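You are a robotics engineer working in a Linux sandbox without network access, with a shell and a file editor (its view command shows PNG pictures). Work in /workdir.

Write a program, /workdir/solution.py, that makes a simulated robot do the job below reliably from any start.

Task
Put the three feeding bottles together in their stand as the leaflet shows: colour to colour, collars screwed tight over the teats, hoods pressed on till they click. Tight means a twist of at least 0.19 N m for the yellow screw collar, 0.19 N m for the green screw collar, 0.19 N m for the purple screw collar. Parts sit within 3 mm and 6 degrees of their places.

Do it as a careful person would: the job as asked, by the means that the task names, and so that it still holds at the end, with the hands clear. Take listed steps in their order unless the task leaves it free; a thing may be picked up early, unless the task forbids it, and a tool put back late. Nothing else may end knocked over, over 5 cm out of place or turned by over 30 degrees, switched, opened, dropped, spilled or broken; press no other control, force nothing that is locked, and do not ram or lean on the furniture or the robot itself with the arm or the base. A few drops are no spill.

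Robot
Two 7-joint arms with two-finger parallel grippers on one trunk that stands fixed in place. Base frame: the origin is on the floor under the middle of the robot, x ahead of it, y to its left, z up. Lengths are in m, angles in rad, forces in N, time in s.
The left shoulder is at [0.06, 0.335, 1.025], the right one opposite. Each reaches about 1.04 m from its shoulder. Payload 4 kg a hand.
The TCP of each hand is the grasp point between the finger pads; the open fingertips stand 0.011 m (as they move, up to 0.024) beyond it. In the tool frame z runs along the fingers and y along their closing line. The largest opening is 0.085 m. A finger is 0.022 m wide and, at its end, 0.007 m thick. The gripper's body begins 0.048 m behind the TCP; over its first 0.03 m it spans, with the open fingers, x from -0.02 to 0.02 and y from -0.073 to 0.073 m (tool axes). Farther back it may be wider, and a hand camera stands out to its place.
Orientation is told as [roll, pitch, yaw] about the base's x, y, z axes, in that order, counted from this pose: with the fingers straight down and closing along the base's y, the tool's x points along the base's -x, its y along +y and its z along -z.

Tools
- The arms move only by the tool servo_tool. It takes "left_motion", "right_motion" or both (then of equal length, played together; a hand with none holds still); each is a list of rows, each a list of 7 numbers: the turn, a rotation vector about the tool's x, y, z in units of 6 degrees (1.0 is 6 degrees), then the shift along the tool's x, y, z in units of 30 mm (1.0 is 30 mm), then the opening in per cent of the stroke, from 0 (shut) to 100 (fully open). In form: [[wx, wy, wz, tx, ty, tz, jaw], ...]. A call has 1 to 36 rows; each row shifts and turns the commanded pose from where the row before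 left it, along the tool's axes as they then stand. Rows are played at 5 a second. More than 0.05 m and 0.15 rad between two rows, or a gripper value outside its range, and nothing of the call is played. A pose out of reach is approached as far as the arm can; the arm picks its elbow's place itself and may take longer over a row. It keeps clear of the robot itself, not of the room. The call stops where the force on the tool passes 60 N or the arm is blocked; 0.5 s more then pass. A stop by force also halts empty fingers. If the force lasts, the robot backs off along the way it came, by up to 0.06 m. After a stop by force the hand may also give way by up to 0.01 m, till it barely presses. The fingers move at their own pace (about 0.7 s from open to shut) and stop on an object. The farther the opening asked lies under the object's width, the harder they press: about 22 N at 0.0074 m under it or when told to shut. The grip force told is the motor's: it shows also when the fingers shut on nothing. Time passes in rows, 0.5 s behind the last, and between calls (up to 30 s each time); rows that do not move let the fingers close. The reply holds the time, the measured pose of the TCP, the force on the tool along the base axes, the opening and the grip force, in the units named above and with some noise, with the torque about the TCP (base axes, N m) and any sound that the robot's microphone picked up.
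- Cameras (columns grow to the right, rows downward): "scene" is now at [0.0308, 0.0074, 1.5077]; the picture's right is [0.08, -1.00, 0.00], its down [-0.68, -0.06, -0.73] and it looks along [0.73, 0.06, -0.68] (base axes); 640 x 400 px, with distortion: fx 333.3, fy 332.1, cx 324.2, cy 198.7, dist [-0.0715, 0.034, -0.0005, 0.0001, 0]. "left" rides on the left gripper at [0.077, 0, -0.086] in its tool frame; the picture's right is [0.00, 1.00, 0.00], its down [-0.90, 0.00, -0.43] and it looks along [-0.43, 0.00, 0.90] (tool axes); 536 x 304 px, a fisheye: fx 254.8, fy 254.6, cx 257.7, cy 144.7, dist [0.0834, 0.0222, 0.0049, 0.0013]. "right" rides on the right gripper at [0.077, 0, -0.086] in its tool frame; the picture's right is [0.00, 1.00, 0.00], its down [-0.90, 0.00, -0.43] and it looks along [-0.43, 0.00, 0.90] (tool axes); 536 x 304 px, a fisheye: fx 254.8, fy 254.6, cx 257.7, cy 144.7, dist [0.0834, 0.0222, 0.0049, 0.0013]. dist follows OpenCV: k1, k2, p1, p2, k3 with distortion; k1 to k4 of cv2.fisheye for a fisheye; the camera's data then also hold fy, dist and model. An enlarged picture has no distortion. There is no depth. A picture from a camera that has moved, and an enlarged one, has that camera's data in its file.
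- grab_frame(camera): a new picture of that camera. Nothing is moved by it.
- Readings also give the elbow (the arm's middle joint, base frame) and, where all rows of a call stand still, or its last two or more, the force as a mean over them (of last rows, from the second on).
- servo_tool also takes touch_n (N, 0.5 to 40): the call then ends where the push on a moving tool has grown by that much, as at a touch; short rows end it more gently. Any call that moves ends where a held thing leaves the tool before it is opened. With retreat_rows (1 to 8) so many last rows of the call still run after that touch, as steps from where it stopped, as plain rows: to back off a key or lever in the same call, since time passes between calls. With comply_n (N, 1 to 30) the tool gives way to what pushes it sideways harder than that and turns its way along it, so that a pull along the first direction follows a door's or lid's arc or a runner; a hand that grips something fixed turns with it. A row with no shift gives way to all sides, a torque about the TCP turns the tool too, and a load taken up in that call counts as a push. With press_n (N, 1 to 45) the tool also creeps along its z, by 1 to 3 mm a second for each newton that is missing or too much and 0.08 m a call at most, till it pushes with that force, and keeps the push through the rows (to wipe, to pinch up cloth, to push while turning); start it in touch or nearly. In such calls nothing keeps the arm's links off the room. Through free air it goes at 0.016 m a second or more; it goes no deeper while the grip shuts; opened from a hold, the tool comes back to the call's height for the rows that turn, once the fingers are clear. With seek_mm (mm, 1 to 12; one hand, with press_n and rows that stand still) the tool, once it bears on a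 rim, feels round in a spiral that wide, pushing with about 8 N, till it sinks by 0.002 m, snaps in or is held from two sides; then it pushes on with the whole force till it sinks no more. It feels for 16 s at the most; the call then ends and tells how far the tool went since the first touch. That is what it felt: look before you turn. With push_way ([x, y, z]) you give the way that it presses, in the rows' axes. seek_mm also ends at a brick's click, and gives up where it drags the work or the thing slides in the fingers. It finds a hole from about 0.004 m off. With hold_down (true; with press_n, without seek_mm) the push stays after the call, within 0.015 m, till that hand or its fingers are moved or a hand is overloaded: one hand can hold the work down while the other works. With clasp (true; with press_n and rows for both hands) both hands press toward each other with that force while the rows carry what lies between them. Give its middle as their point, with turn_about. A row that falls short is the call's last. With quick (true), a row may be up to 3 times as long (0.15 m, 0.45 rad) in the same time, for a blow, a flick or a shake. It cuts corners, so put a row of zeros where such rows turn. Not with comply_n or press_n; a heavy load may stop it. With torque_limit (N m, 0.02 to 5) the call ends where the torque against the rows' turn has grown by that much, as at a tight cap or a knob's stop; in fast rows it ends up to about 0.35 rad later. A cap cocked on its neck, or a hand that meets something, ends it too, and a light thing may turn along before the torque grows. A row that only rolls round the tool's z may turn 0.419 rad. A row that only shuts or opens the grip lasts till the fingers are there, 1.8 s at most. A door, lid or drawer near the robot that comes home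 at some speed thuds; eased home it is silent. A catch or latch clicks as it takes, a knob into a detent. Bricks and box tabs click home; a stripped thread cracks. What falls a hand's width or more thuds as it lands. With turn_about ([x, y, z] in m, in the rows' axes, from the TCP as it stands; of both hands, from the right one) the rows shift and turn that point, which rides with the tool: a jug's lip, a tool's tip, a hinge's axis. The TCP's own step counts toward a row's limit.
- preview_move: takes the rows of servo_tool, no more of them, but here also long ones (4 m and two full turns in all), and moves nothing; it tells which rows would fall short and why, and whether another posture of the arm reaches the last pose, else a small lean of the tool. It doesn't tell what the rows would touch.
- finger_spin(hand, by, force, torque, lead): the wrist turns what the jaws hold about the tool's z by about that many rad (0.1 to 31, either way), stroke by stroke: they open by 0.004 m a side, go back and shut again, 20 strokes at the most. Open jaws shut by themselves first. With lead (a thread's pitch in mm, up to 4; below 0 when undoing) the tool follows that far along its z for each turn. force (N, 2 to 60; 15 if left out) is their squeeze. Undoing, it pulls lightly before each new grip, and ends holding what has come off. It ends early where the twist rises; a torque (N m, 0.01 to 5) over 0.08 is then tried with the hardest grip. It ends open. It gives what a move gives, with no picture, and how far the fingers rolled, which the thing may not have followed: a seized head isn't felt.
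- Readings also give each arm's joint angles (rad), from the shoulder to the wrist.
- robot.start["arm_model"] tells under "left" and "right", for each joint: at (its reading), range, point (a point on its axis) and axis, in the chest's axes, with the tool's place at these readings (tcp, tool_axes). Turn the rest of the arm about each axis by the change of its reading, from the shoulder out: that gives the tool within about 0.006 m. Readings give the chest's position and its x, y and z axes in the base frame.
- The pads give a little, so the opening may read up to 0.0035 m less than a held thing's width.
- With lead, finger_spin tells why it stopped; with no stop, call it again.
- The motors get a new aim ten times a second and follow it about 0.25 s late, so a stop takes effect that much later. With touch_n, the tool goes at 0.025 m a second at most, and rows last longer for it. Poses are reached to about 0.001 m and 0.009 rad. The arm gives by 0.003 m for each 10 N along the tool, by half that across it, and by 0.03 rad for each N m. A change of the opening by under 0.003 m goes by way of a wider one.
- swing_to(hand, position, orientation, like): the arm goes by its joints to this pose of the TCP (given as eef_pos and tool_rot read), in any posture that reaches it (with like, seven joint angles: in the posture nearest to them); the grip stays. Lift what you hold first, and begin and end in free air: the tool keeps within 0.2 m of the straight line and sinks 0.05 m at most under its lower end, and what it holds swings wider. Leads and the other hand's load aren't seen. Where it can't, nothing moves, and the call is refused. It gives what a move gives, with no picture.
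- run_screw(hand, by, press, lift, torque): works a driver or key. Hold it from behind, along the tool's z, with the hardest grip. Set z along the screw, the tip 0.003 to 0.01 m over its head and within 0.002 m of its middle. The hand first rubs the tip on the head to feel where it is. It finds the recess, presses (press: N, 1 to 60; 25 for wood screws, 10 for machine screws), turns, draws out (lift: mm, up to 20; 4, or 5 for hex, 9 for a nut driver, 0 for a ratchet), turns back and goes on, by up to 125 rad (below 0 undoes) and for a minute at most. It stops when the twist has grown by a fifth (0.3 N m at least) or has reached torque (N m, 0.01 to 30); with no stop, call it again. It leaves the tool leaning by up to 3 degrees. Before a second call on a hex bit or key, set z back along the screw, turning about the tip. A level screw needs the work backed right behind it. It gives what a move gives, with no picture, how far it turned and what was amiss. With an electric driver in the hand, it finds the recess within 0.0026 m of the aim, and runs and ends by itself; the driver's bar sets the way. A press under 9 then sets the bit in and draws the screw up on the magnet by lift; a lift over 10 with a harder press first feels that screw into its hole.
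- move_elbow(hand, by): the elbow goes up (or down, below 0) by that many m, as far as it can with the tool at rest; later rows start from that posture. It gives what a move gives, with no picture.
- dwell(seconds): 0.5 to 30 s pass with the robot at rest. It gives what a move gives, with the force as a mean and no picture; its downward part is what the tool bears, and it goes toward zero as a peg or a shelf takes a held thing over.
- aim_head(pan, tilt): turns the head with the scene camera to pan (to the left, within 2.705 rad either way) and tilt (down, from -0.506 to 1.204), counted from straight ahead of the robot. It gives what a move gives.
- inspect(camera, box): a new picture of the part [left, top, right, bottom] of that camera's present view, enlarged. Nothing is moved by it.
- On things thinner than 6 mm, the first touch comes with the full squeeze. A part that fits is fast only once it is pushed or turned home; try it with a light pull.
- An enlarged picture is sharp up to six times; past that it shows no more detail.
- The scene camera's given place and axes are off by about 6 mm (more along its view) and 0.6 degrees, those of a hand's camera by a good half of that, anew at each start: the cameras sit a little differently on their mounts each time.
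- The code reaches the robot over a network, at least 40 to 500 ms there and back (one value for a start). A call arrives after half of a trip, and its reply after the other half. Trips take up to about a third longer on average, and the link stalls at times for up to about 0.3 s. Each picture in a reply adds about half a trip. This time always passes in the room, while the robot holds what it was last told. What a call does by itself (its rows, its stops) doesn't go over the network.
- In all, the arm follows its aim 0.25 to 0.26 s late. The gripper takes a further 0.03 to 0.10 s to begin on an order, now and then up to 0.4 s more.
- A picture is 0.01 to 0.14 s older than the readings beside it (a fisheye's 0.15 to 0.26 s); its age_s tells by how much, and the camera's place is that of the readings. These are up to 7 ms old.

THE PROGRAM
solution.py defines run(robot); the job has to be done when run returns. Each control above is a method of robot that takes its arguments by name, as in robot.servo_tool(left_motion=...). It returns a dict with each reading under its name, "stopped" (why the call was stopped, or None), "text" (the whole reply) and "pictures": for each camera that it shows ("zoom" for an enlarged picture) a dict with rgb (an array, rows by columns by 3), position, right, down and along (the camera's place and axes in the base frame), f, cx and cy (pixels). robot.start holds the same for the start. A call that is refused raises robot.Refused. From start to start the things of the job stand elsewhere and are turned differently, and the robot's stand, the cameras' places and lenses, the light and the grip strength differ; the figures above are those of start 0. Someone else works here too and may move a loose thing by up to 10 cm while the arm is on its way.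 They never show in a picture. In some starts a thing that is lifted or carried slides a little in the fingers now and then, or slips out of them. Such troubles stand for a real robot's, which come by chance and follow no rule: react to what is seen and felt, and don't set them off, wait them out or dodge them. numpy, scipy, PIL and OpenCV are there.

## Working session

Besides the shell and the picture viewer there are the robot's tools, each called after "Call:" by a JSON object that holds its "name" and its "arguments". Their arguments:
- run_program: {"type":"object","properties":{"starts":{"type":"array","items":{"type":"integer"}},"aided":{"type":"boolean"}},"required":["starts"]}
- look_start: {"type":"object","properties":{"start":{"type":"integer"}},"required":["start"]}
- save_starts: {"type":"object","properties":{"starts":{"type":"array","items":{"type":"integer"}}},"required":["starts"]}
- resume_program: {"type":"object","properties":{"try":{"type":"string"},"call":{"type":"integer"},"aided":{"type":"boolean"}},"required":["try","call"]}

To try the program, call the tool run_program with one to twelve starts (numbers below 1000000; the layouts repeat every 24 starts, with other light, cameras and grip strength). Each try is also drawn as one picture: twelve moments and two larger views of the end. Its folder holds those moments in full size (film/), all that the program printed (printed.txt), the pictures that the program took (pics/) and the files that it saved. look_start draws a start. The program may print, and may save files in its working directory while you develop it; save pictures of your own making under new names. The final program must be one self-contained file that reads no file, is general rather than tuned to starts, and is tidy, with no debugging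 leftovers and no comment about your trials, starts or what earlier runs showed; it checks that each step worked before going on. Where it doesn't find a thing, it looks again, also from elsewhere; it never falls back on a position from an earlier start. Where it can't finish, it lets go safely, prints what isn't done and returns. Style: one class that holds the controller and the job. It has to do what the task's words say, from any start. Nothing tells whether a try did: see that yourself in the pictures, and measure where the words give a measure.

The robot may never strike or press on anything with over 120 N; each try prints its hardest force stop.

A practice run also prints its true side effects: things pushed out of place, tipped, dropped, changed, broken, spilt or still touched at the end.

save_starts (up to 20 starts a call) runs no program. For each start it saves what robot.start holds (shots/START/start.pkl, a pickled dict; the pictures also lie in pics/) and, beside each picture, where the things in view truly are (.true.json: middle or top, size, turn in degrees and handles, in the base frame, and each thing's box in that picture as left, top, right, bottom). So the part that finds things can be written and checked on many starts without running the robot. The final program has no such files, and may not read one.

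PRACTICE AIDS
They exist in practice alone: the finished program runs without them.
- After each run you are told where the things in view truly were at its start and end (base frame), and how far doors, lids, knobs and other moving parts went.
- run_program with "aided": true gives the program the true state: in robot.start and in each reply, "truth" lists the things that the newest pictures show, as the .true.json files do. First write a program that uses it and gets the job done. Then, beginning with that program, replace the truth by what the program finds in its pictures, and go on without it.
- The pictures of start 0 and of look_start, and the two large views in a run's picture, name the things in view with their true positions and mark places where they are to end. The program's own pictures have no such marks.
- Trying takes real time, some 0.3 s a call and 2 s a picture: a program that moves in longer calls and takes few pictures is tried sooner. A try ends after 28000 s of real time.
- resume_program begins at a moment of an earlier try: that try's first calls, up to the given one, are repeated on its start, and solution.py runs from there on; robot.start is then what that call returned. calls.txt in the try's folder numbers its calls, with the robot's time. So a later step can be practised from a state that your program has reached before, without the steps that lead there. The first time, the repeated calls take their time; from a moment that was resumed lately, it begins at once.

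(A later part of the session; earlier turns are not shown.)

```bash
cd /workdir && ls -la . src dev && cat src/a_head.py
```

```text
.:
total 60
drwxr-xr-x 10 agent agent 4096 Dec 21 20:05 .
drwxr-xr-x 22 root  root  4096 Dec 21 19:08 ..
drwxr-xr-x  2 agent agent 4096 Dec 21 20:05 dev
-rw-r--r--  1 agent agent 1894 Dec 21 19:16 layouts.py
-rw-r--r--  1 agent agent  851 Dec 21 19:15 mont.py
drwxr-xr-x  2 agent agent 4096 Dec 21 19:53 old
drwxr-xr-x  2 agent agent 4096 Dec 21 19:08 pics
drwxr-xr-x 19 agent agent 4096 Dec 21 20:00 runs
drwxr-xr-x 26 agent agent 4096 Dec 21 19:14 shots
-rw-r--r--  1 agent agent  492 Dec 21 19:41 showlog.py
-rw-r--r--  1 agent agent 7727 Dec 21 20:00 solution.py
drwxr-xr-x  2 agent agent 4096 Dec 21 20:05 src
drwxr-xr-x  3 agent agent 4096 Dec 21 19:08 start0
drwxr-xr-x  2 agent agent 4096 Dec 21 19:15 view

dev:
total 52
drwxr-xr-x  2 agent agent 4096 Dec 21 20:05 .
drwxr-xr-x 10 agent agent 4096 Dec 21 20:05 ..
-rw-r--r--  1 agent agent  686 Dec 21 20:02 L.py
-rw-r--r--  1 agent agent 1144 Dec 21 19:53 c1.py
-rw-r--r--  1 agent agent 1512 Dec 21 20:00 c2.py
-rw-r--r--  1 agent agent 3479 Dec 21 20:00 collect.py
-rw-r--r--  1 agent agent 1065 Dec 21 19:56 data.py
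-rw-r--r--  1 agent agent 1806 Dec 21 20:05 plan1.py
-rw-r--r--  1 agent agent 2736 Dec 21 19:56 spy.py
-rw-r--r--  1 agent agent 2819 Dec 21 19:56 t1.py
-rw-r--r--  1 agent agent 1797 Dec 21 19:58 t2.py
-rw-r--r--  1 agent agent 1179 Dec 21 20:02 t3.py
-rw-r--r--  1 agent agent  598 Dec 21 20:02 t4.py

src:
total 32
drwxr-xr-x  2 agent agent  4096 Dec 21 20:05 .
drwxr-xr-x 10 agent agent  4096 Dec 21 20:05 ..
-rw-r--r--  1 agent agent  7903 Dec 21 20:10 a_head.py
-rw-r--r--  1 agent agent 15750 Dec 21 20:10 c_move.py
"""Puts three feeding bottles together in their stand, guided by the two hand cameras.

A hand's pose is [x, y, z, heading, lean]: the fingers close along a level line, the camera is on the
side that the heading points to, and the lean tips the fingers from straight down toward that side.
"""
from itertools import product
from types import SimpleNamespace

import cv2
import numpy as np
from scipy.ndimage import gaussian_filter1d, map_coordinates
from scipy.optimize import least_squares
from scipy.spatial import ConvexHull
from scipy.spatial.transform import Rotation

DEG = np.pi / 180
UP = np.array([0.0, 0.0, 1.0])
HANDS = ("left", "right")
SIDE = {"left": 1, "right": -1}
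OTHER = {"left": "right", "right": "left"}
COLOURS = ("yellow", "green", "purple")
KINDS = ("bottle", "teat", "collar", "hood")

SHOULDER = np.array([0.06, 0.335, 1.025])
UPPER_ARM, FOREARM, WRIST_TO_TCP = 0.4208, 0.3143, 0.3095
STROKE = 0.085
CAMERA = np.array([0.077, 0.0, -0.086])
TOOL_AT_ZERO = np.diag([-1.0, 1.0, -1.0])

RING_SPACING, RING_HEIGHT, HOLE_FLOOR, TRAY_FLOOR = 0.088, 0.0305, 0.008, 0.004
TRAVEL_HEIGHT, PARK_HEIGHT = 0.22, 0.32
THREAD_PITCH = 0.003
TIGHT, TWIST_AIM = 0.19, 0.30

# bulk: (radius, top) of cylinders that enclose the part; width and opening: of the fingers when shut on it and
# when approaching; pads: the heights between which they hold it; seat: its foot over the bottle's when fitted.
PARTS = {
    "bottle": SimpleNamespace(bulk=[(0.028, 0.092), (0.022, 0.108)], width=0.056, opening=0.074,
                              pads=(0.054, 0.082), seat=0.0),
    "teat": SimpleNamespace(bulk=[(0.021, 0.007), (0.016, 0.028), (0.007, 0.044)], width=0.032, opening=0.050,
                            pads=(0.0085, 0.019), seat=0.104),
    "collar": SimpleNamespace(bulk=[(0.028, 0.021)], width=0.056, opening=0.068,
                              pads=(0.002, 0.013), seat=0.0955),
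    "hood": SimpleNamespace(bulk=[(0.028, 0.036), (0.018, 0.046)], width=0.056, opening=0.070,
                            pads=(0.005, 0.019), seat=0.109),
}


def axes(heading, lean):
    """The tool's axes as columns; the angles may be arrays."""
    heading, lean = np.broadcast_arrays(heading, lean)
    ch, sh, cl, sl = np.cos(heading), np.sin(heading), np.cos(lean), np.sin(lean)
    rows = [[cl * ch, sh, sl * ch], [cl * sh, -ch, sl * sh], [sl, 0 * sl, -cl]]
    return np.moveaxis(np.array(rows), (0, 1), (-2, -1))


def level(heading):
    return np.stack([np.cos(heading), np.sin(heading), 0 * heading], -1)


def dot(a, b):
    return np.sum(a * b, -1)


def lifted(pose, by):
    return pose + np.array([0, 0, by, 0, 0])


def at_height(pose, z):
    pose = np.array(pose, float)
    pose[..., 2] = z
    return pose


def excess(value, limit, unit):
    """A cost that grows once the value is over its limit."""
    return (np.maximum(value - limit, 0) / unit) ** 2


def fingertip(opening):
    """How far the fingertips stand beyond the TCP."""
    return np.interp(opening, [0, 0.032, 0.056, 0.072, STROKE], [0.024, 0.0232, 0.020, 0.016, 0.011])


def hand_boxes(opening):
    """Boxes (low corner, high corner) in the tool frame that enclose the hand."""
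    gap, tip = opening / 2, fingertip(opening)
    link = 0.060 + 0.15 * opening
    finger = [((-0.011, gap, tip - 0.006), (0.011, gap + 0.007, tip)),
              ((-0.011, gap, tip - 0.040), (0.011, gap + 0.0135, tip - 0.006)),
              ((-0.015, gap, tip - 0.055), (0.015, gap + 0.031, tip - 0.040)),
              ((-0.019, 0.020, -0.085), (0.019, max(link, gap + 0.031), tip - 0.055))]
    mirrored = [((a[0], -b[1], a[2]), (b[0], -a[1], b[2])) for a, b in finger]
    rest = [((-0.019, -0.020, -0.100), (0.019, 0.020, -0.046)),
            ((-0.035, -0.035, -0.200), (0.035, 0.035, -0.097)),
            ((-0.054, -0.016, -0.116), (-0.030, 0.016, -0.079)),
            ((0.035, -0.006, -0.120), (0.068, 0.006, -0.100)),
            ((0.066, -0.012, -0.110), (0.094, 0.012, -0.079)),
            ((0.035, -0.045, -0.162), (0.080, 0.045, -0.135)),
            ((-0.042, -0.042, -0.350), (0.042, 0.042, -0.200))]
    return np.array(finger + mirrored + rest)


def hand_points(opening):
    """Points on the edges of the hand's boxes, in the tool frame."""
    points = []
    for low, high in hand_boxes(opening):
        spacing = 0.015 if high[2] > -0.09 else 0.03
        ticks = [np.linspace(a, b, int((b - a) / spacing) + 2) for a, b in zip(low, high)]
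        grid = np.array(list(product(*ticks)))
        points.append(grid[(np.isclose(grid, low) | np.isclose(grid, high)).sum(1) >= 2])
    return np.concatenate(points)


def placed(points, poses):
    """Tool-frame points in the base frame, for each pose."""
    return poses[..., None, :3] + points @ np.swapaxes(axes(poses[..., 3], poses[..., 4]), -1, -2)


def grasp_poses(foot, pads, width, heading, lean):
    """Poses that hold an upright round part with the pads' lowest corner at pads[0] above its foot."""
    heading, lean = np.broadcast_arrays(heading, lean)
    half, slope = (pads[1] - pads[0]) / 2, np.tan(np.maximum(lean, 1e-3))
    ahead = np.minimum(half / slope, 0.022 / np.cos(lean) - half * slope)
    corner = foot + pads[0] * UP - level(heading) * ((ahead - half * slope) / 2)[..., None]
    tcp = corner - axes(heading, lean) @ np.array([-0.011, 0, fingertip(width)])
    return np.concatenate([tcp, heading[..., None], lean[..., None]], -1)


def bearing(hand, point):
    return np.arctan2(point[1] - SIDE[hand] * SHOULDER[1], point[0] - SHOULDER[0])


def posture(hand, poses, flipped=False):
    """Joint angles with the elbow up (the wrist bent the other way if flipped), and the wrist from the shoulder."""
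    mirror = np.array([1, SIDE[hand], 1])
    tool = axes(poses[..., 3], poses[..., 4])
    x, z = tool[..., 0] * mirror, tool[..., 2] * mirror
    wrist = poses[..., :3] * mirror - WRIST_TO_TCP * z - SHOULDER
    span, turn = np.linalg.norm(wrist, axis=-1), np.arctan2(wrist[..., 1], wrist[..., 0])
    elbow = np.arccos(np.clip((span ** 2 - UPPER_ARM ** 2 - FOREARM ** 2) / (2 * UPPER_ARM * FOREARM), -1, 1))
    rise = np.arcsin(wrist[..., 2] / span) + np.arctan2(FOREARM * np.sin(elbow), UPPER_ARM + FOREARM * np.cos(elbow))
    forearm = level(turn) * np.cos(rise - elbow)[..., None] + UP * np.sin(rise - elbow)[..., None]
    across = level(turn + np.pi / 2)
    under = np.cross(across, forearm)
    sign = -1 if flipped else 1
    twist = np.arctan2(sign * dot(z, across), sign * dot(z, under))
    hinge = across * np.cos(twist)[..., None] - under * np.sin(twist)[..., None]
    roll = np.arctan2(-dot(x, hinge), -dot(x, np.cross(hinge, z)))
    bend = sign * np.arccos(np.clip(dot(z, forearm), -1, 1))
    return np.stack([-turn, np.pi / 2 - rise, 0 * turn, elbow, twist, bend, roll], -1), wrist


def strain(hand, poses, flipped=False):
    """How awkward the poses are for the arm: 0 where they are easy, infinite where they are out of reach."""
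    joints, wrist = posture(hand, poses, flipped)
    span, out = np.linalg.norm(wrist, axis=-1), np.hypot(wrist[..., 0], wrist[..., 1])
    twist, bend, roll = np.moveaxis(np.abs(joints[..., 4:]), -1, 0)
    cost = (excess(span, 0.69, 0.02) + excess(-out, -0.36, 0.08) + excess(-bend, -0.6, 0.2) + excess(bend, 1.85, 0.1)
            + excess(twist, 1.2, 0.5) + excess(roll, 1.6, 0.5))
    able = (span < 0.725) & (span > 0.27) & (bend > 0.25) & (bend < 1.98) & (twist < 2.3) & (roll < 2.5)
    return np.where(able, cost, np.inf)


def raised(hand, poses, z):
    """The poses at that height, leaning as much more as the arm needs to reach them."""
    poses = np.repeat(np.array(poses, float)[None], 13, 0)
    more = np.arange(13).reshape(-1, *[1] * (poses.ndim - 2))
    poses[..., 2] = z
    poses[..., 4] += 3 * DEG * more
    best = np.argmin(np.minimum(strain(hand, poses), 1e3) + 0.5 * more, 0)
    return np.take_along_axis(poses, best[None, ..., None], 0)[0]
```

```bash
cd /workdir && cat src/c_move.py
```

```text
class BottleJob:
    """The controller of both arms, and the job."""

    def __init__(self, robot):
        self.robot = robot
        self.state = robot.start
        self.jaw = {hand: STROKE for hand in HANDS}
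        self.heading = {hand: bearing(hand, self.state[hand + "_eef_pos"])
                        - SIDE[hand] * self.state[hand + "_joint angles"][6] for hand in HANDS}
        self.mount = {hand: np.zeros(6) for hand in HANDS}
        self.parked = set()
        self.table = 0.9
        self.rings = {}
        self.parts = []
        self.vacated = []
        self.fitted = {}
        self.tight = set()

    # ------------------------------------------------------------------ motion

    def frame(self, hand):
        turn = Rotation.from_euler("xyz", self.state[hand + "_tool_rot"]).as_matrix()
        return np.array(self.state[hand + "_eef_pos"]), turn @ TOOL_AT_ZERO

    def pose(self, hand):
        tcp, tool = self.frame(hand)
        heading = np.arctan2(tool[0, 1], -tool[1, 1])
        heading += 2 * np.pi * np.round((self.heading[hand] - heading) / (2 * np.pi))
        return np.array([*tcp, heading, np.arctan2(tool[2, 0], -tool[2, 2])])

    def rows(self, hand, poses, rest):
        """The servo rows that lead from the measured pose through these poses and then stand still."""
        tcp, tool = self.frame(hand)
        rows = []
        for pose in poses:
            turned = axes(*pose[3:])
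            turn = Rotation.from_matrix(tool.T @ turned).as_rotvec()
            rows.append([*turn / (6 * DEG), *tool.T @ (pose[:3] - tcp) / 0.03])
            tcp, tool = pose[:3], turned
        return [[*map(float, row), 100 * self.jaw[hand] / STROKE] for row in rows + [[0] * 6] * rest]

    def play(self, hand, poses, rest=0, **options):
        """Takes the hand through closely spaced poses; tells whether it got there unhindered."""
        self.parked.discard(hand)
        size = 36 - rest
        for i in range(0, max(len(poses), 1), size):
            part = poses[i:i + size]
            rows = self.rows(hand, part, rest if i + size >= len(poses) else 0)
            self.state = self.robot.servo_tool(**{hand + "_motion": rows}, **options)
            if len(part):
                self.heading[hand] = (self.pose(hand)[3] if np.ptp([p[3] for p in part]) < 1 else part[len(part) // 2][3])
            if self.state["stopped"] or "out of reach" in self.state["text"]:
                return False
        return True

    def move(self, hand, *goals, step=0.044, turn=0.13, rest=0, **options):
        poses = [self.pose(hand)]
        for goal in goals:
            change = goal - poses[-1]
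            count = int(max(np.linalg.norm(change[:3]) / step, np.hypot(*change[3:]) / turn)) + 1
            poses.extend(np.linspace(poses[-1], goal, count + 1)[1:])
        return self.play(hand, poses[1:], rest, **options)

    def go(self, hand, *goals, **options):
        """A move through free air, which has to arrive."""
        self.move(hand, *goals, **options)
        if self.state["stopped"]:
            raise RuntimeError(f"the {hand} hand was stopped on its way: {self.state['stopped']}")
        miss = self.pose(hand) - goals[-1]
        if np.linalg.norm(miss[:3]) > 0.012 or np.abs(miss[3:]).max() > 0.05:
            raise RuntimeError(f"the {hand} hand did not get where it was sent")

    def set_jaw(self, hand, opening):
        self.jaw[hand] = opening
        self.play(hand, [], rest=1)
        return self.state[hand + "_opening"]

    def swing(self, hand, pose, flipped=False):
        """Brings the arm by its joints into the elbow-up posture for this pose."""
        turn = Rotation.from_matrix(axes(*pose[3:]) @ TOOL_AT_ZERO).as_euler("xyz")
        self.state = self.robot.swing_to(hand=hand, position=pose[:3].tolist(), orientation=turn.tolist(),
                                         like=posture(hand, pose, flipped)[0].tolist())
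        self.heading[hand] = pose[3]
        self.parked.discard(hand)

    def hub(self, hand):
        return np.array([0.44, SIDE[hand] * 0.33, self.table + PARK_HEIGHT - 0.02, 0, 5 * DEG])

    def climb(self, hand, pose, height=TRAVEL_HEIGHT):
        """Poses straight above the given one, up to that height over the table."""
        top = self.table + height
        return [raised(hand, pose, z) for z in (pose[2] + 0.05, pose[2] + 0.10) if z < top - 0.02] + (
            [raised(hand, pose, top)] if pose[2] < top - 0.005 else [])

    def park(self, hand):
        if hand in self.parked:
            return
        aside = np.array([0.32, SIDE[hand] * 0.62, self.table + PARK_HEIGHT, SIDE[hand] * 30 * DEG, 0])
        self.go(hand, *self.climb(hand, self.pose(hand)), self.hub(hand), aside)
        joints = self.state[hand + "_joint angles"]
        if abs(joints[2]) > 1.5 or abs(joints[4]) > 1.5 or joints[5] < 0:
            self.swing(hand, aside)
        self.parked.add(hand)

    def travel(self, hand, goal, height=TRAVEL_HEIGHT, **options):
        """Takes the hand to the goal over the top of everything, with the other hand out of the way."""
        self.park(OTHER[hand])
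        way = [self.hub(hand)] if hand in self.parked else self.climb(hand, self.pose(hand), height)
        self.go(hand, *way, *self.climb(hand, goal, height)[::-1], goal, **options)

    def home_in(self, hand, goal, point, drops):
        """Comes down on the goal in steps, each correcting where the given tool-frame point stands."""
        aim = goal[:3] + axes(*goal[3:]) @ point
        for drop in drops:
            tcp, tool = self.frame(hand)
            miss = aim + drop * UP - (tcp + tool @ point)
            if drop == drops[-1] and np.linalg.norm(miss[:2]) < 0.0003 and abs(miss[2]) < 0.001:
                break
            if not self.shift(hand, miss, rest=1, touch_n=4):
                return False
        return True

    def shift(self, hand, by, step=0.01, rest=0, **options):
        """Moves the hand in a straight line, without turning it."""
        count = int(np.linalg.norm(by) / step) + 1
        jaw = 100 * self.jaw[hand] / STROKE
        row = [0, 0, 0, *map(float, self.frame(hand)[1].T @ by / count / 0.03), jaw]
        self.state = self.robot.servo_tool(**{hand + "_motion": [row] * count + [[0] * 6 + [jaw]] * rest}, **options)
        return not self.state["stopped"] and "out of reach" not in self.state["text"]

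    # ---------------------------------------------------------------- planning

    def obstacles(self, but=()):
        """The stand and the parts as upright cylinders: x, y, radius, top."""
        ends = self.rings[COLOURS[0]], self.rings[COLOURS[-1]]
        found = [[*centre[:2], 0.045, centre[2]] for centre in np.linspace(*ends, 7)]
        for part in self.parts:
            if not any(part is other for other in but):
                found += [[*part.foot[:2], radius, part.foot[2] + top] for radius, top in PARTS[part.kind].bulk]
        return np.array(found)

    def clearance(self, points, obstacles):
        """The least distance from each set of points to the obstacles."""
        least = np.full(points.shape[:-2], 1.0)
        low, high = points.reshape(-1, 3).min(0), points.reshape(-1, 3).max(0)
        for x, y, radius, top in obstacles:
            if (low[:2] - 0.08 < [x, y]).all() and (high[:2] + 0.08 > [x, y]).all():
                out = np.hypot(points[..., 0] - x, points[..., 1] - y) - radius
                over = points[..., 2] - top
                gap = np.hypot(np.maximum(out, 0), np.maximum(over, 0)) + np.minimum(np.maximum(out, over), 0)
                least = np.minimum(least, gap.min(-1))
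        return least

    def overhang(self, points):
        """A cost for reaching out beyond the places of the job's things, where unknown things may stand."""
        places = [part.foot[:2] for part in self.parts] + [place[:2] for place in self.vacated]
        places += [(ring + 0.07 * way)[:2] for ring in self.rings.values() for way in level(np.arange(8) * np.pi / 4)]
        hull = ConvexHull(places + [(0, -0.9), (0, 0.9), (0.38, -0.7), (0.38, 0.7)]).equations
        beyond = (points[..., :2] @ hull[:, :2].T + hull[:, 2]).max(-1)
        allowed = np.interp(points[..., 2] - self.table, [0.16, 0.18, 0.28, 0.30], [0.025, 0.05, 0.05, 0.13])
        return excess(beyond - allowed, 0, 0.02).max(-1)

    def crowding(self, poses, opening, but=()):
        """A cost for how near the hand comes to things in these poses; infinite where it would touch them."""
        points = placed(hand_points(opening), poses)
        gap = self.clearance(points, self.obstacles(but))
        return np.where(gap > 0.002, excess(-gap, -0.016, 0.005) + self.overhang(points), np.inf)

    def stack(self, colour):
        return [part for (_, place), part in self.fitted.items() if place == colour]

    def grasps(self, hand, kind, foot, leans, straight, but, extra=None):
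        """For each lean, the best pose to hold such a part standing at this foot, and its cost.

        The hand has to be able to rise from there by the given distance without leaning further.
        """
        shape = PARTS[kind]
        headings = bearing(hand, foot) + np.arange(-130, 131, 10) * DEG
        poses = grasp_poses(foot, shape.pads, shape.width, headings, leans[:, None])
        above = [raised(hand, poses, z) for z in (poses[..., 2] + 0.05, poses[..., 2] + 0.10, self.table + TRAVEL_HEIGHT)]
        cost = np.max([strain(hand, way) for way in (poses, lifted(poses, straight), *above)], 0)
        cost += 0.1 * (headings - bearing(hand, foot)) ** 2 + (extra(headings) if extra else 0)
        cost += ((above[-1][..., 4] - poses[..., 4]) / (15 * DEG)) ** 2
        able = np.isfinite(cost)
        if able.any():
            cost[able] += np.max([self.crowding(way[able], shape.opening, but) for way in (poses, *above[:2])], 0)
        best = cost.argmin(1)
        return poses[np.arange(len(leans)), best], cost[np.arange(len(leans)), best]

    def plan_carry(self, part, goal, below, hands=HANDS, extra=None):
        """The hand and the two poses, of equal lean, that take a part to the goal most easily."""
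        leans = np.arange(0, 49, 6) * DEG
        plans = []
        for hand in hands:
            picks, pick_cost = self.grasps(hand, part.kind, part.foot, leans, 0.02, [part], extra)
            puts, put_cost = self.grasps(hand, part.kind, goal, leans, 0.05, [part, *below])
            between = np.linspace(*raised(hand, [picks, puts], self.table + TRAVEL_HEIGHT), 5)
            cost = pick_cost + put_cost + 0.5 * strain(hand, between).max(0) + (leans / (25 * DEG)) ** 2
            best = cost.argmin()
            plans.append(SimpleNamespace(hand=hand, pick=picks[best], put=puts[best], cost=cost[best]))
        return min(plans, key=lambda plan: plan.cost)

    def plan_view(self, hand, target, height, slants, tilts, like):
        """A pose at that height, near the given one, from which the camera sees the target.

        The line of sight is to slant from the vertical by an angle within slants, and to pass the tool's z
        on the fingers' side by an angle within tilts.
        """
        headings = bearing(hand, target) + np.arange(-120, 121, 10) * DEG
        grid = np.array(list(product(headings, np.arange(0, 51, 5) * DEG, np.linspace(*tilts, 5) * DEG)))
        slant = grid[:, 1] - grid[:, 2]
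        wanted = (np.abs(slant) >= slants[0] * DEG - 1e-6) & (np.abs(slant) <= slants[1] * DEG + 1e-6)
        (heading, lean, _), slant = grid[wanted].T, slant[wanted]
        offset = axes(heading, lean) @ CAMERA
        drop = self.table + height + offset[:, 2] - target[2]
        camera = target + UP * drop[:, None] - level(heading) * (drop * np.tan(slant))[:, None]
        poses = np.column_stack([camera - offset, heading, lean])
        cost = strain(hand, poses) + 0.5 * np.sum((poses[:, 3:] - like[3:]) ** 2, 1)
        cost += self.overhang(placed(hand_points(STROKE)[::3], poses))
        others = self.obstacles([part for part in self.parts if np.linalg.norm((part.foot - target)[:2]) < 0.02])
        sight = target + np.linspace(0.1, 0.6, 11)[:, None] * (camera - target)[:, None]
        cost += excess(-self.clearance(sight, others[others[:, 3] > target[2] + 0.02].reshape(-1, 4)), -0.04, 0.01)
        return poses[cost.argmin()], cost.min()

    def plan_twist(self, colour):
        """Which hand holds the bottle from the side, and between which poses the other one turns the collar."""
        bottle, collar = self.fitted["bottle", colour], self.fitted["collar", colour]
        stack, shape, plans = self.stack(colour), PARTS["collar"], []
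        for hand in HANDS:
            headings = bearing(hand, collar.foot) + np.arange(-130, 131, 5) * DEG
            leans = np.array([0, 5, 10, 15, 20, 27, 34]) * DEG
            turns = grasp_poses(collar.foot, (0.0, 0.013), shape.width, headings, leans[:, None])
            cost = np.maximum(strain(hand, turns), strain(hand, lifted(turns, 0.01)))
            able = np.isfinite(cost)
            if not able.any():
                continue
            cost[able] += self.crowding(turns[able], shape.opening, stack)
            outline = hand_points(shape.opening)
            outline[outline[:, 0] > 0.06, 2] += 0.015
            points = placed(outline, turns[able])
            for hold in self.holds(OTHER[hand], bottle, stack):
                total = cost.copy()
                gap = self.gap_to_hand(points, hold.pose)
                total[able] += np.where(gap > 0.006, excess(-gap, -0.016, 0.005), np.inf)
                for steps in (20, 18, 16, 14, 12, 10, 8, 6):
                    worst = np.lib.stride_tricks.sliding_window_view(total, steps + 1, axis=1).max(-1)
                    worst += (leans[:, None] / (15 * DEG)) ** 2
                    i, k = np.unravel_index(worst.argmin(), worst.shape)
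                    plans.append(SimpleNamespace(hand=hand, hold=hold, headings=(headings[k + steps], headings[k]),
                                                 lean=leans[i], cost=worst[i, k] + hold.cost + 60 / steps))
        return min(plans, key=lambda plan: plan.cost, default=SimpleNamespace(cost=np.inf))

    def holds(self, hand, bottle, stack):
        """The best few ways for this hand to hold the bottle from the side."""
        heading, lean = np.array(list(product(np.arange(-90, 91, 6) * DEG, np.array([68, 73, 78]) * DEG))).T
        along = axes(heading, lean)[:, :, 2]
        poses = np.column_stack([bottle.foot + 0.062 * UP - 0.008 * along, heading, lean])
        backs = poses - np.column_stack([0.07 * along, 0 * along[:, :2]])
        crowding = np.maximum(self.crowding(poses, PARTS["collar"].opening, stack),
                              self.crowding(backs, PARTS["collar"].opening, stack))
        found = []
        for flipped in (False, True):
            cost = crowding + 0.3 * np.maximum(strain(hand, poses, flipped), strain(hand, lifted(backs, 0.1), flipped))
            cost += excess(SIDE[hand] * heading, 0.2, 0.2) + heading ** 2
            found += [SimpleNamespace(pose=poses[i], back=backs[i], flipped=flipped, cost=cost[i])
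                      for i in np.flatnonzero(np.isfinite(cost))]
        found.sort(key=lambda hold: hold.cost)
        return list({tuple(hold.pose): hold for hold in found[:16][::-1]}.values())

    def gap_to_hand(self, points, pose):
        """The least distance from each set of points to the hand that holds a bottle, its fingers left out."""
        local = (points - pose[:3]) @ axes(*pose[3:])
        boxes = hand_boxes(PARTS["bottle"].width)[8:]
        return np.min([np.linalg.norm(np.maximum(np.maximum(low - local, local - high), 0), axis=-1).min(-1)
                       for low, high in boxes], 0)
```

```bash
cd /workdir && cat dev/spy.py dev/L.py dev/data.py dev/plan1.py layouts.py
```

```text
# ---------------------------------------------------------------- development only
import json as _json, time as _time, builtins as _builtins, traceback as _tb
np.set_printoptions(precision=4, suppress=True, linewidth=220)
_LOG = open('log.txt', 'w')
def log(*a): _builtins.print(*a, file=_LOG, flush=True)
def print(*a):
    _builtins.print(*a); log('PRINT', *a)
class Spy:
    """Logs every call; keeps the truth of each picture."""
    def __init__(s, robot):
        s.robot = robot; s.start = robot.start; s.Refused = robot.Refused; s.n = 0; s.truth = []; s.all = {}
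        s.t0 = _time.time(); s.tf = open('truth.jsonl', 'w'); s.last = robot.start; s.keep(robot.start)
    def keep(s, r):
        tr = r.get('truth')
        if tr:
            if isinstance(tr, dict): tr = tr.get('things', tr)
            s.truth = tr
        if r.get('pictures'):
            s.tf.write(_json.dumps({'n': s.n, 'truth': tr or [], 'read': {k: v for k, v in s.last.items() if k.startswith(('left_', 'right_', 'clock'))}}, default=lambda o: np.asarray(o).tolist()) + '\n'); s.tf.flush()
    def __getattr__(s, name):
        f = getattr(s.robot, name)
        def call(**k):
            s.n += 1
            try: r = f(**k)
            except s.robot.Refused as e:
                log(f'#{s.n} {name} REFUSED {e}'); s.n -= 1; raise
            if 'left_eef_pos' in r: s.last = r
            s.keep(r)
            hands = [h for h in ('left', 'right') if h + '_motion' in k or k.get('hand') == h]
            opt = {a: (np.round(b, 3).tolist() if not isinstance(b, (str, bool)) else b) for a, b in k.items() if 'motion' not in a and a != 'hand'}
            std = ('clock', 'left_', 'right_', 'chest', 'head')
            extra = [l[:150] for l in r['text'].split('\n') if not l.startswith(std) and 'joints allow' not in l and l != r.get('stopped') and l.strip()]
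            if name in ('grab_frame', 'inspect'): log(f'#{s.n} {name} {opt}'); return r
            if name == 'preview_move': log(f'#{s.n} preview {hands} {extra}'); return r
            for h in hands or ['left', 'right']:
                R = Rotation.from_euler('xyz', r[h + '_tool_rot']).as_matrix() @ np.diag([-1., 1, -1])
                hd = np.degrees(np.arctan2(R[0, 1], -R[1, 1])); ln = np.degrees(np.arctan2(R[2, 0], -R[2, 2]))
                log(f"#{s.n} [{r['clock']:.1f}|{_time.time()-s.t0:.0f}] {name[:5]} {h[0]} n={len(k.get(h+'_motion', []))}", r[h + '_eef_pos'], f"h{hd:.1f} l{ln:.1f} r{np.degrees(R[2,1]):.1f}", 'F', r[h + '_contact_force'], 'T', r[h + '_torque'], 'o', r[h + '_opening'], 'g', r[h + '_gripper_force'], 'q', np.round(r[h + '_joint angles'], 2).tolist(), opt or '', (r['stopped'] or '')[:90], extra or '')
            return r
        return call
import sys,re,glob
"""L.py run [from to] : compact log"""
run=sys.argv[1]; a,b=(int(sys.argv[2]),int(sys.argv[3])) if len(sys.argv)>3 else (0,10**9); opts=sys.argv[4] if len(sys.argv)>4 else ''
n=0
for l in open(glob.glob(f'/workdir/runs/{run}*/log.txt')[0]):
    m=re.match(r'#(\d+)',l); n=int(m[1]) if m else n
    if not a<=n<=b: continue
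    if 'q' not in opts: l=re.sub(r' q \[[^\]]*\]','',l)
    if 't' not in opts: l=re.sub(r' T \[[^\]]*\]','',l)
    if 'f' not in opts: l=re.sub(r' F \[[^\]]*\]','',l)
    l=l.replace(', ',' ').replace('servo ','').replace("'",''); l=re.sub(r'(?<![0-9])0\.','.',l); l=re.sub(r'\|\d+\]',']',l); l=re.sub(r' +',' ',l)
    print(l.rstrip()[:260])
import glob, json, os, numpy as np, cv2
from scipy.spatial.transform import Rotation
np.set_printoptions(precision=4, suppress=True, linewidth=200)
def load(run):
    """pictures of a run, in order, each with truth, readings and hand."""
    files=[f for f in sorted(glob.glob(f'/workdir/runs/{run}/pics/*.png'),key=lambda f:int(os.path.basename(f).split('_')[0])) if not os.path.basename(f).startswith('000')]
    T=[json.loads(l) for l in open(f'/workdir/runs/{run}/truth.jsonl')]
    import re
    ns={int(m) for m in re.findall(r'#(\d+) (?:grab_frame|inspect) \{',open(f'/workdir/runs/{run}/log.txt').read())}
    T=[t for t in T if t['n'] in ns]
    assert len(T)==len(files),(run,len(T),len(files))
    out=[]
    for f,t in zip(files,T):
        d=json.load(open(f[:-3]+'json')); d['file']=f; d['rgb']=cv2.imread(f)[:,:,::-1].copy(); d['truth']=t['truth']; d['read']=t['read']; d['n']=t['n']
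        d['hand']=min(('left','right'),key=lambda h:abs(np.linalg.norm(np.array(t['read'][h+'_eef_pos'])-d['position'])-0.1154))
        out.append(d)
    return out
import sys,time; sys.path.insert(0,'/workdir')
exec(open('/workdir/src/a_head.py').read()+open('/workdir/src/c_move.py').read())
from layouts import things
import pickle
np.set_printoptions(precision=3,suppress=True)
H={'bottle':.054,'teat':.022,'collar':.0105,'hood':.023}
def world(s):
    j=BottleJob(SimpleNamespace(start=pickle.load(open(f'/workdir/shots/{s}/start.pkl','rb'))))
    for t in things(s):
        n=t['name']
        if 'stand' in n:
            for k,c in enumerate(COLOURS): j.rings[c]=np.array([*t['centre'][:2],.9305])+(k-1)*.088*level(t['yaw']*DEG)
        kind='teat' if 'teat' in n else 'collar' if 'screw collar' in n else 'hood' if 'hood' in n else 'bottle' if 'feeding' in n and 'clear' not in n else None
        if kind: j.parts.append(SimpleNamespace(kind=kind,colour=None if kind=='teat' else n.split()[0],foot=np.array(t['centre'])-H[kind]*UP,axis=UP))
    return j
if __name__=='__main__':
  for s in map(int,sys.argv[1:]):
    j=world(s); out=[]; t0=time.time()
    for kind in KINDS:
        for c in COLOURS:
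            part=[p for p in j.parts if p.kind==kind and p.colour in(c,None) and not any(p is q for q in j.fitted.values())][0]
            goal=j.rings[c]+(HOLE_FLOOR-RING_HEIGHT+PARTS[kind].seat)*UP
            p=j.plan_carry(part,goal,j.stack(c))
            out.append(f"{p.hand[0]}{p.pick[4]/DEG:.0f}:{p.cost:.0f}")
            j.vacated.append(part.foot); part.foot=goal; j.fitted[kind,c]=part
            if kind=='collar':
                t=j.plan_twist(c)
                out.append(f"[{t.hand[0]}{t.lean/DEG:.0f} {t.headings[0]/DEG:.0f}>{t.headings[1]/DEG:.0f} H{t.hold.pose[3]/DEG:.0f}/{t.hold.pose[4]/DEG:.0f}{'f' if t.hold.flipped else ''} :{t.cost:.0f}]" if np.isfinite(t.cost) else '[NONE]')
    print(s,' '.join(out),f'{time.time()-t0:.0f}s')
import json,numpy as np,cv2
from mont import mont
def things(s):
    T={}
    for c in ['scene','left','right']:
        for t in json.load(open(f'/workdir/shots/{s}/pics/000_{c}.true.json'))['things']:
            if 'size' in t: T[(t['name'],tuple(t['centre']))]=t
    return list(T.values())
if __name__=='__main__':
  ims=[]
  for s in range(24):
    im=np.full((230,620,3),255,np.uint8)
    P=lambda x,y:(int((0.75-y)*480),int((0.87-x)*480))
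    for x in (0.4,0.5,0.6,0.7,0.8): cv2.line(im,P(x,1),P(x,-1),(220,220,220))
    for y in np.arange(-0.5,0.8,0.1): cv2.line(im,P(0,y),P(1,y),(220,220,220) if abs(y)>.01 else (150,150,150))
    TT=things(s)
    names=[t['name'] for t in TT]
    print(s,len(TT),[ (t['name'],t['centre'],t['yaw']) for t in TT if 'stand' in t['name']],[ (t['name'],t['centre'],t.get('tilt',0),t['size']) for t in TT if t.get('tilt',0)!=0 or not any(k in t['name'] for k in ['stand','tray','teat','collar','hood','feeding bottle'])], sorted(set(t['foot_top_z'][0] for t in TT)))
    for t in sorted(TT,key=lambda t:-t['size'][0]):
        n=t['name'];c=t['centre']
        col=(0,200,230) if 'yellow' in n else (0,160,0) if 'green' in n else (200,0,160) if 'purple' in n else (120,120,120)
        if t['size'][0]>0.1:
            a=np.radians(t['yaw']);u=np.array([np.cos(a),np.sin(a)])*t['size'][0]/2;v=np.array([-np.sin(a),np.cos(a)])*t['size'][1]/2
            cv2.polylines(im,[np.array([P(*(np.array(c[:2])+i*u+j*v)) for i,j in((1,1),(1,-1),(-1,-1),(-1,1))])],True,(0,0,0) if 'stand' in n else col)
            if 'stand' in n: cv2.circle(im,P(*(np.array(c[:2])-u*.66)),3,(0,200,230),-1)
        else:
            cv2.circle(im,P(*c[:2]),int(t['size'][0]*240),col,2)
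            p=P(*c[:2]);cv2.putText(im,'T' if 'teat' in n else 'C' if 'collar' in n else 'H' if 'hood' in n else 'B',(p[0]-5,p[1]+5),0,.45,(0,0,0))
    ims.append(im)
  mont(ims,'view/a.png',3)
```

```bash
cd /workdir && python3 layouts.py > /dev/null; cat dev/t1.py dev/t2.py; ls old runs; cat mont.py
```

```text
import sys; sys.path.insert(0,'/workdir/dev')
from data import *
from scipy.optimize import least_squares
from scipy.ndimage import map_coordinates, gaussian_filter1d
CH={'yellow':np.array([.5,.5,-1]),'green':np.array([-.5,1,-.5]),'purple':np.array([.5,-1,.5])}
def cam(d,m=np.zeros(6)):
    R=np.array([d['right'],d['down'],d['along']]).T
    return np.array(d['position'])+R@m[:3], R@Rotation.from_rotvec(m[3:6]).as_matrix()
def proj(d,P,m=np.zeros(6)):
    c,R=cam(d,m); q=(P-c)@R
    return (q[:,:2]/q[:,2:]*(1+m[6])+m[7:9]*PP)*d['f']+[d['cx'],d['cy']]
A=np.linspace(0,2*np.pi,90,endpoint=False); U=np.c_[np.cos(A),np.sin(A),0*A]
def edges(d,col,c,r,sign,m,reach):
    im=d['rgb'].astype(float)@CH[col]
    p=proj(d,c+r*U,m); t=np.roll(p,-1,0)-np.roll(p,1,0); n=np.c_[t[:,1],-t[:,0]]; n/=np.linalg.norm(n,axis=1)[:,None]
    n*=np.sign(np.sum(n*(p-p.mean(0)),1))[:,None]
    s=np.arange(-reach-3,reach+3.01,0.5); q=p[:,None]+s[None,:,None]*n[:,None]
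    g=-sign*gaussian_filter1d(map_coordinates(im,[q[...,1],q[...,0]],order=1,cval=np.nan),2.0,axis=1,order=1)
    g=np.nan_to_num(g); k=g[:,6:-6].argmax(1)+6; i=np.arange(len(k)); a,b,cc=g[i,k-1],g[i,k],g[i,k+1]
    off=s[k]+0.5*np.clip(0.5*(a-cc)/(a-2*b+cc-1e-9),-1,1); ok=b>0.4*np.median(b)
    return ok,p+off[:,None]*n,n
PP=float(sys.argv[1])
for run in sys.argv[2:]:
    D=[d for d in load(run) if 'zoom' in d['file']]
    st=[t for d in D for t in d['truth'] if 'stand' in t['name']][0]
    u=np.array([np.cos(np.radians(st['yaw'])),np.sin(np.radians(st['yaw'])),0]); c0=np.array(st['centre'])+[0,0,.015]
    print(run,st['centre'],st['yaw'])
    for h in ('left','right'):
        DD=[d for d in D if d['hand']==h]
        x=np.r_[np.zeros(6),(c0-0.088*u),c0,(c0+0.088*u),0.030,0.036,0,0,0]
        for reach in (12,6,3):
            obs=[]
            for d in DD:
                for k,col in enumerate(CH):
                    for j,sign in ((0,-1),(1,1)):
                        obs.append((d,k,j,*edges(d,col,x[6+3*k:9+3*k],x[15+j],sign,np.r_[x[:6],x[17:]],reach)))
            def res(x): return np.concatenate([np.sum((proj(d,x[6+3*k:9+3*k]+x[15+j]*U,np.r_[x[:6],x[17:]])-q)*n,1)[ok] for d,k,j,ok,q,n in obs])
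            s=least_squares(res,x,loss='cauchy',f_scale=reach/8,x_scale=1e-3); x=s.x
        print(' ',h,'mount mm',x[:3]*1e3,'deg',np.degrees(x[3:6]),'r',x[15:17]*1e3,'f,c',x[17:],'med',np.median(abs(s.fun)).round(3))
        C=x[6:15].reshape(3,3); print('   ',(C*1e3).round(2).tolist(),np.linalg.norm(np.diff(C,axis=0),axis=1)*1e3)
        for d in DD:
            def r1(y): return np.concatenate([np.sum((proj(d,C[k]+np.r_[y,0]+x[15+j]*U,np.r_[x[:6],x[17:]])-q)*n,1)[ok] for dd,k,j,ok,q,n in obs if dd is d])
            print('  ',(least_squares(r1,[0,0],loss='cauchy',f_scale=.4,x_scale=1e-3).x*1e3).round(2),end='')
        print()
exec(open('/workdir/dev/t1.py').read().split("PP=float")[0]); PP=0
def stand(x,k): return np.array([x[6]+(k-1)*0.088*np.cos(x[8]),x[7]+(k-1)*0.088*np.sin(x[8]),0.9305])
FF=float(sys.argv[1])
for run in sys.argv[2:]:
    D=[d for d in load(run) if 'zoom' in d['file']]
    st=[t for d in D for t in d['truth'] if 'stand' in t['name']][0]
    print(run,st['centre'],st['yaw'])
    for h in ('left','right'):
        DD=[d for d in D if d['hand']==h]
        x=np.r_[np.zeros(6),st['centre'][:2],np.radians(st['yaw']),0.030,0.036,0]
        M=lambda x:np.r_[x[:6],x[11]*FF,0,0]
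        for reach in (12,6,3):
            obs=[(d,k,j,*edges(d,col,stand(x,k),x[9+j],sign,M(x),reach)) for d in DD for k,col in enumerate(CH) for j,sign in ((0,-1),(1,1))]
            def res(x): return np.concatenate([np.sum((proj(d,stand(x,k)+x[9+j]*U,M(x))-q)*n,1)[ok] for d,k,j,ok,q,n in obs])
            s=least_squares(res,x,loss='cauchy',f_scale=reach/8,x_scale=1e-3); x=s.x
        print(' ',h,'mm',(x[:3]*1e3).round(2),'deg',np.degrees(x[3:6]).round(2),'stand',(x[6:8]*1e3).round(2),np.degrees(x[8]).round(2),'r',(x[9:11]*1e3).round(2),'f',x[11].round(4),'med',np.median(abs(s.fun)).round(3))
        for d in DD:
            def r1(y): return np.concatenate([np.sum((proj(d,stand(x+np.r_[np.zeros(8),y[3],0,0,0],k)+y[:3]+x[9+j]*U,M(x))-q)*n,1)[ok] for dd,k,j,ok,q,n in obs if dd is d])
            y=least_squares(r1,[0,0,0,0],loss='cauchy',f_scale=.4,x_scale=1e-3)
            R=Rotation.from_euler('xyz',d['read'][h+'_tool_rot']).as_matrix()@np.diag([-1.,1,-1])
            if FF==0: print('      ',(y.x[:3]*1e3).round(2),np.degrees(y.x[3]).round(2),np.median(abs(y.fun)).round(3),'cam in tool',((d['position']-np.array(d['read'][h+'_eef_pos']))@R*1e3).round(1),(np.array(d['along'])@R).round(4),d['age_s'])
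old:
devbase.py
exp1.py
exp10.py
exp11.py
exp2.py
exp3.py
exp4.py
exp5.py
exp6.py
exp7.py
exp8.py
exp9.py
fetch.py

runs:
003_start15
004_start0
005_start0
006_start0
007_start0
008_start8
009_start8
010_start8
011_start8
012_start8
013_start8
014_start8
015_start0
015_start1
015_start6
015_start9
016_start8
import sys, cv2, numpy as np
def mont(files, out, cols=2, scale=1.0, labels=None):
    ims=[cv2.imread(f) if isinstance(f,str) else f for f in files]
    if scale!=1: ims=[cv2.resize(i,None,fx=scale,fy=scale,interpolation=cv2.INTER_CUBIC if scale>1 else cv2.INTER_AREA) for i in ims]
    h=max(i.shape[0] for i in ims); w=max(i.shape[1] for i in ims)
    rows=(len(ims)+cols-1)//cols
    M=np.zeros((rows*h,cols*w,3),np.uint8)
    for k,i in enumerate(ims):
        r,c=divmod(k,cols); M[r*h:r*h+i.shape[0],c*w:c*w+i.shape[1]]=i
        t=labels[k] if labels else (files[k][-28:] if isinstance(files[k],str) else str(k))
        cv2.putText(M,t,(c*w+4,r*h+14),0,0.45,(0,0,0),3); cv2.putText(M,t,(c*w+4,r*h+14),0,0.45,(0,255,255),1)
    cv2.imwrite(out,M)
if __name__=='__main__':
    mont(sys.argv[4:],sys.argv[1],int(sys.argv[2]),float(sys.argv[3]))
```

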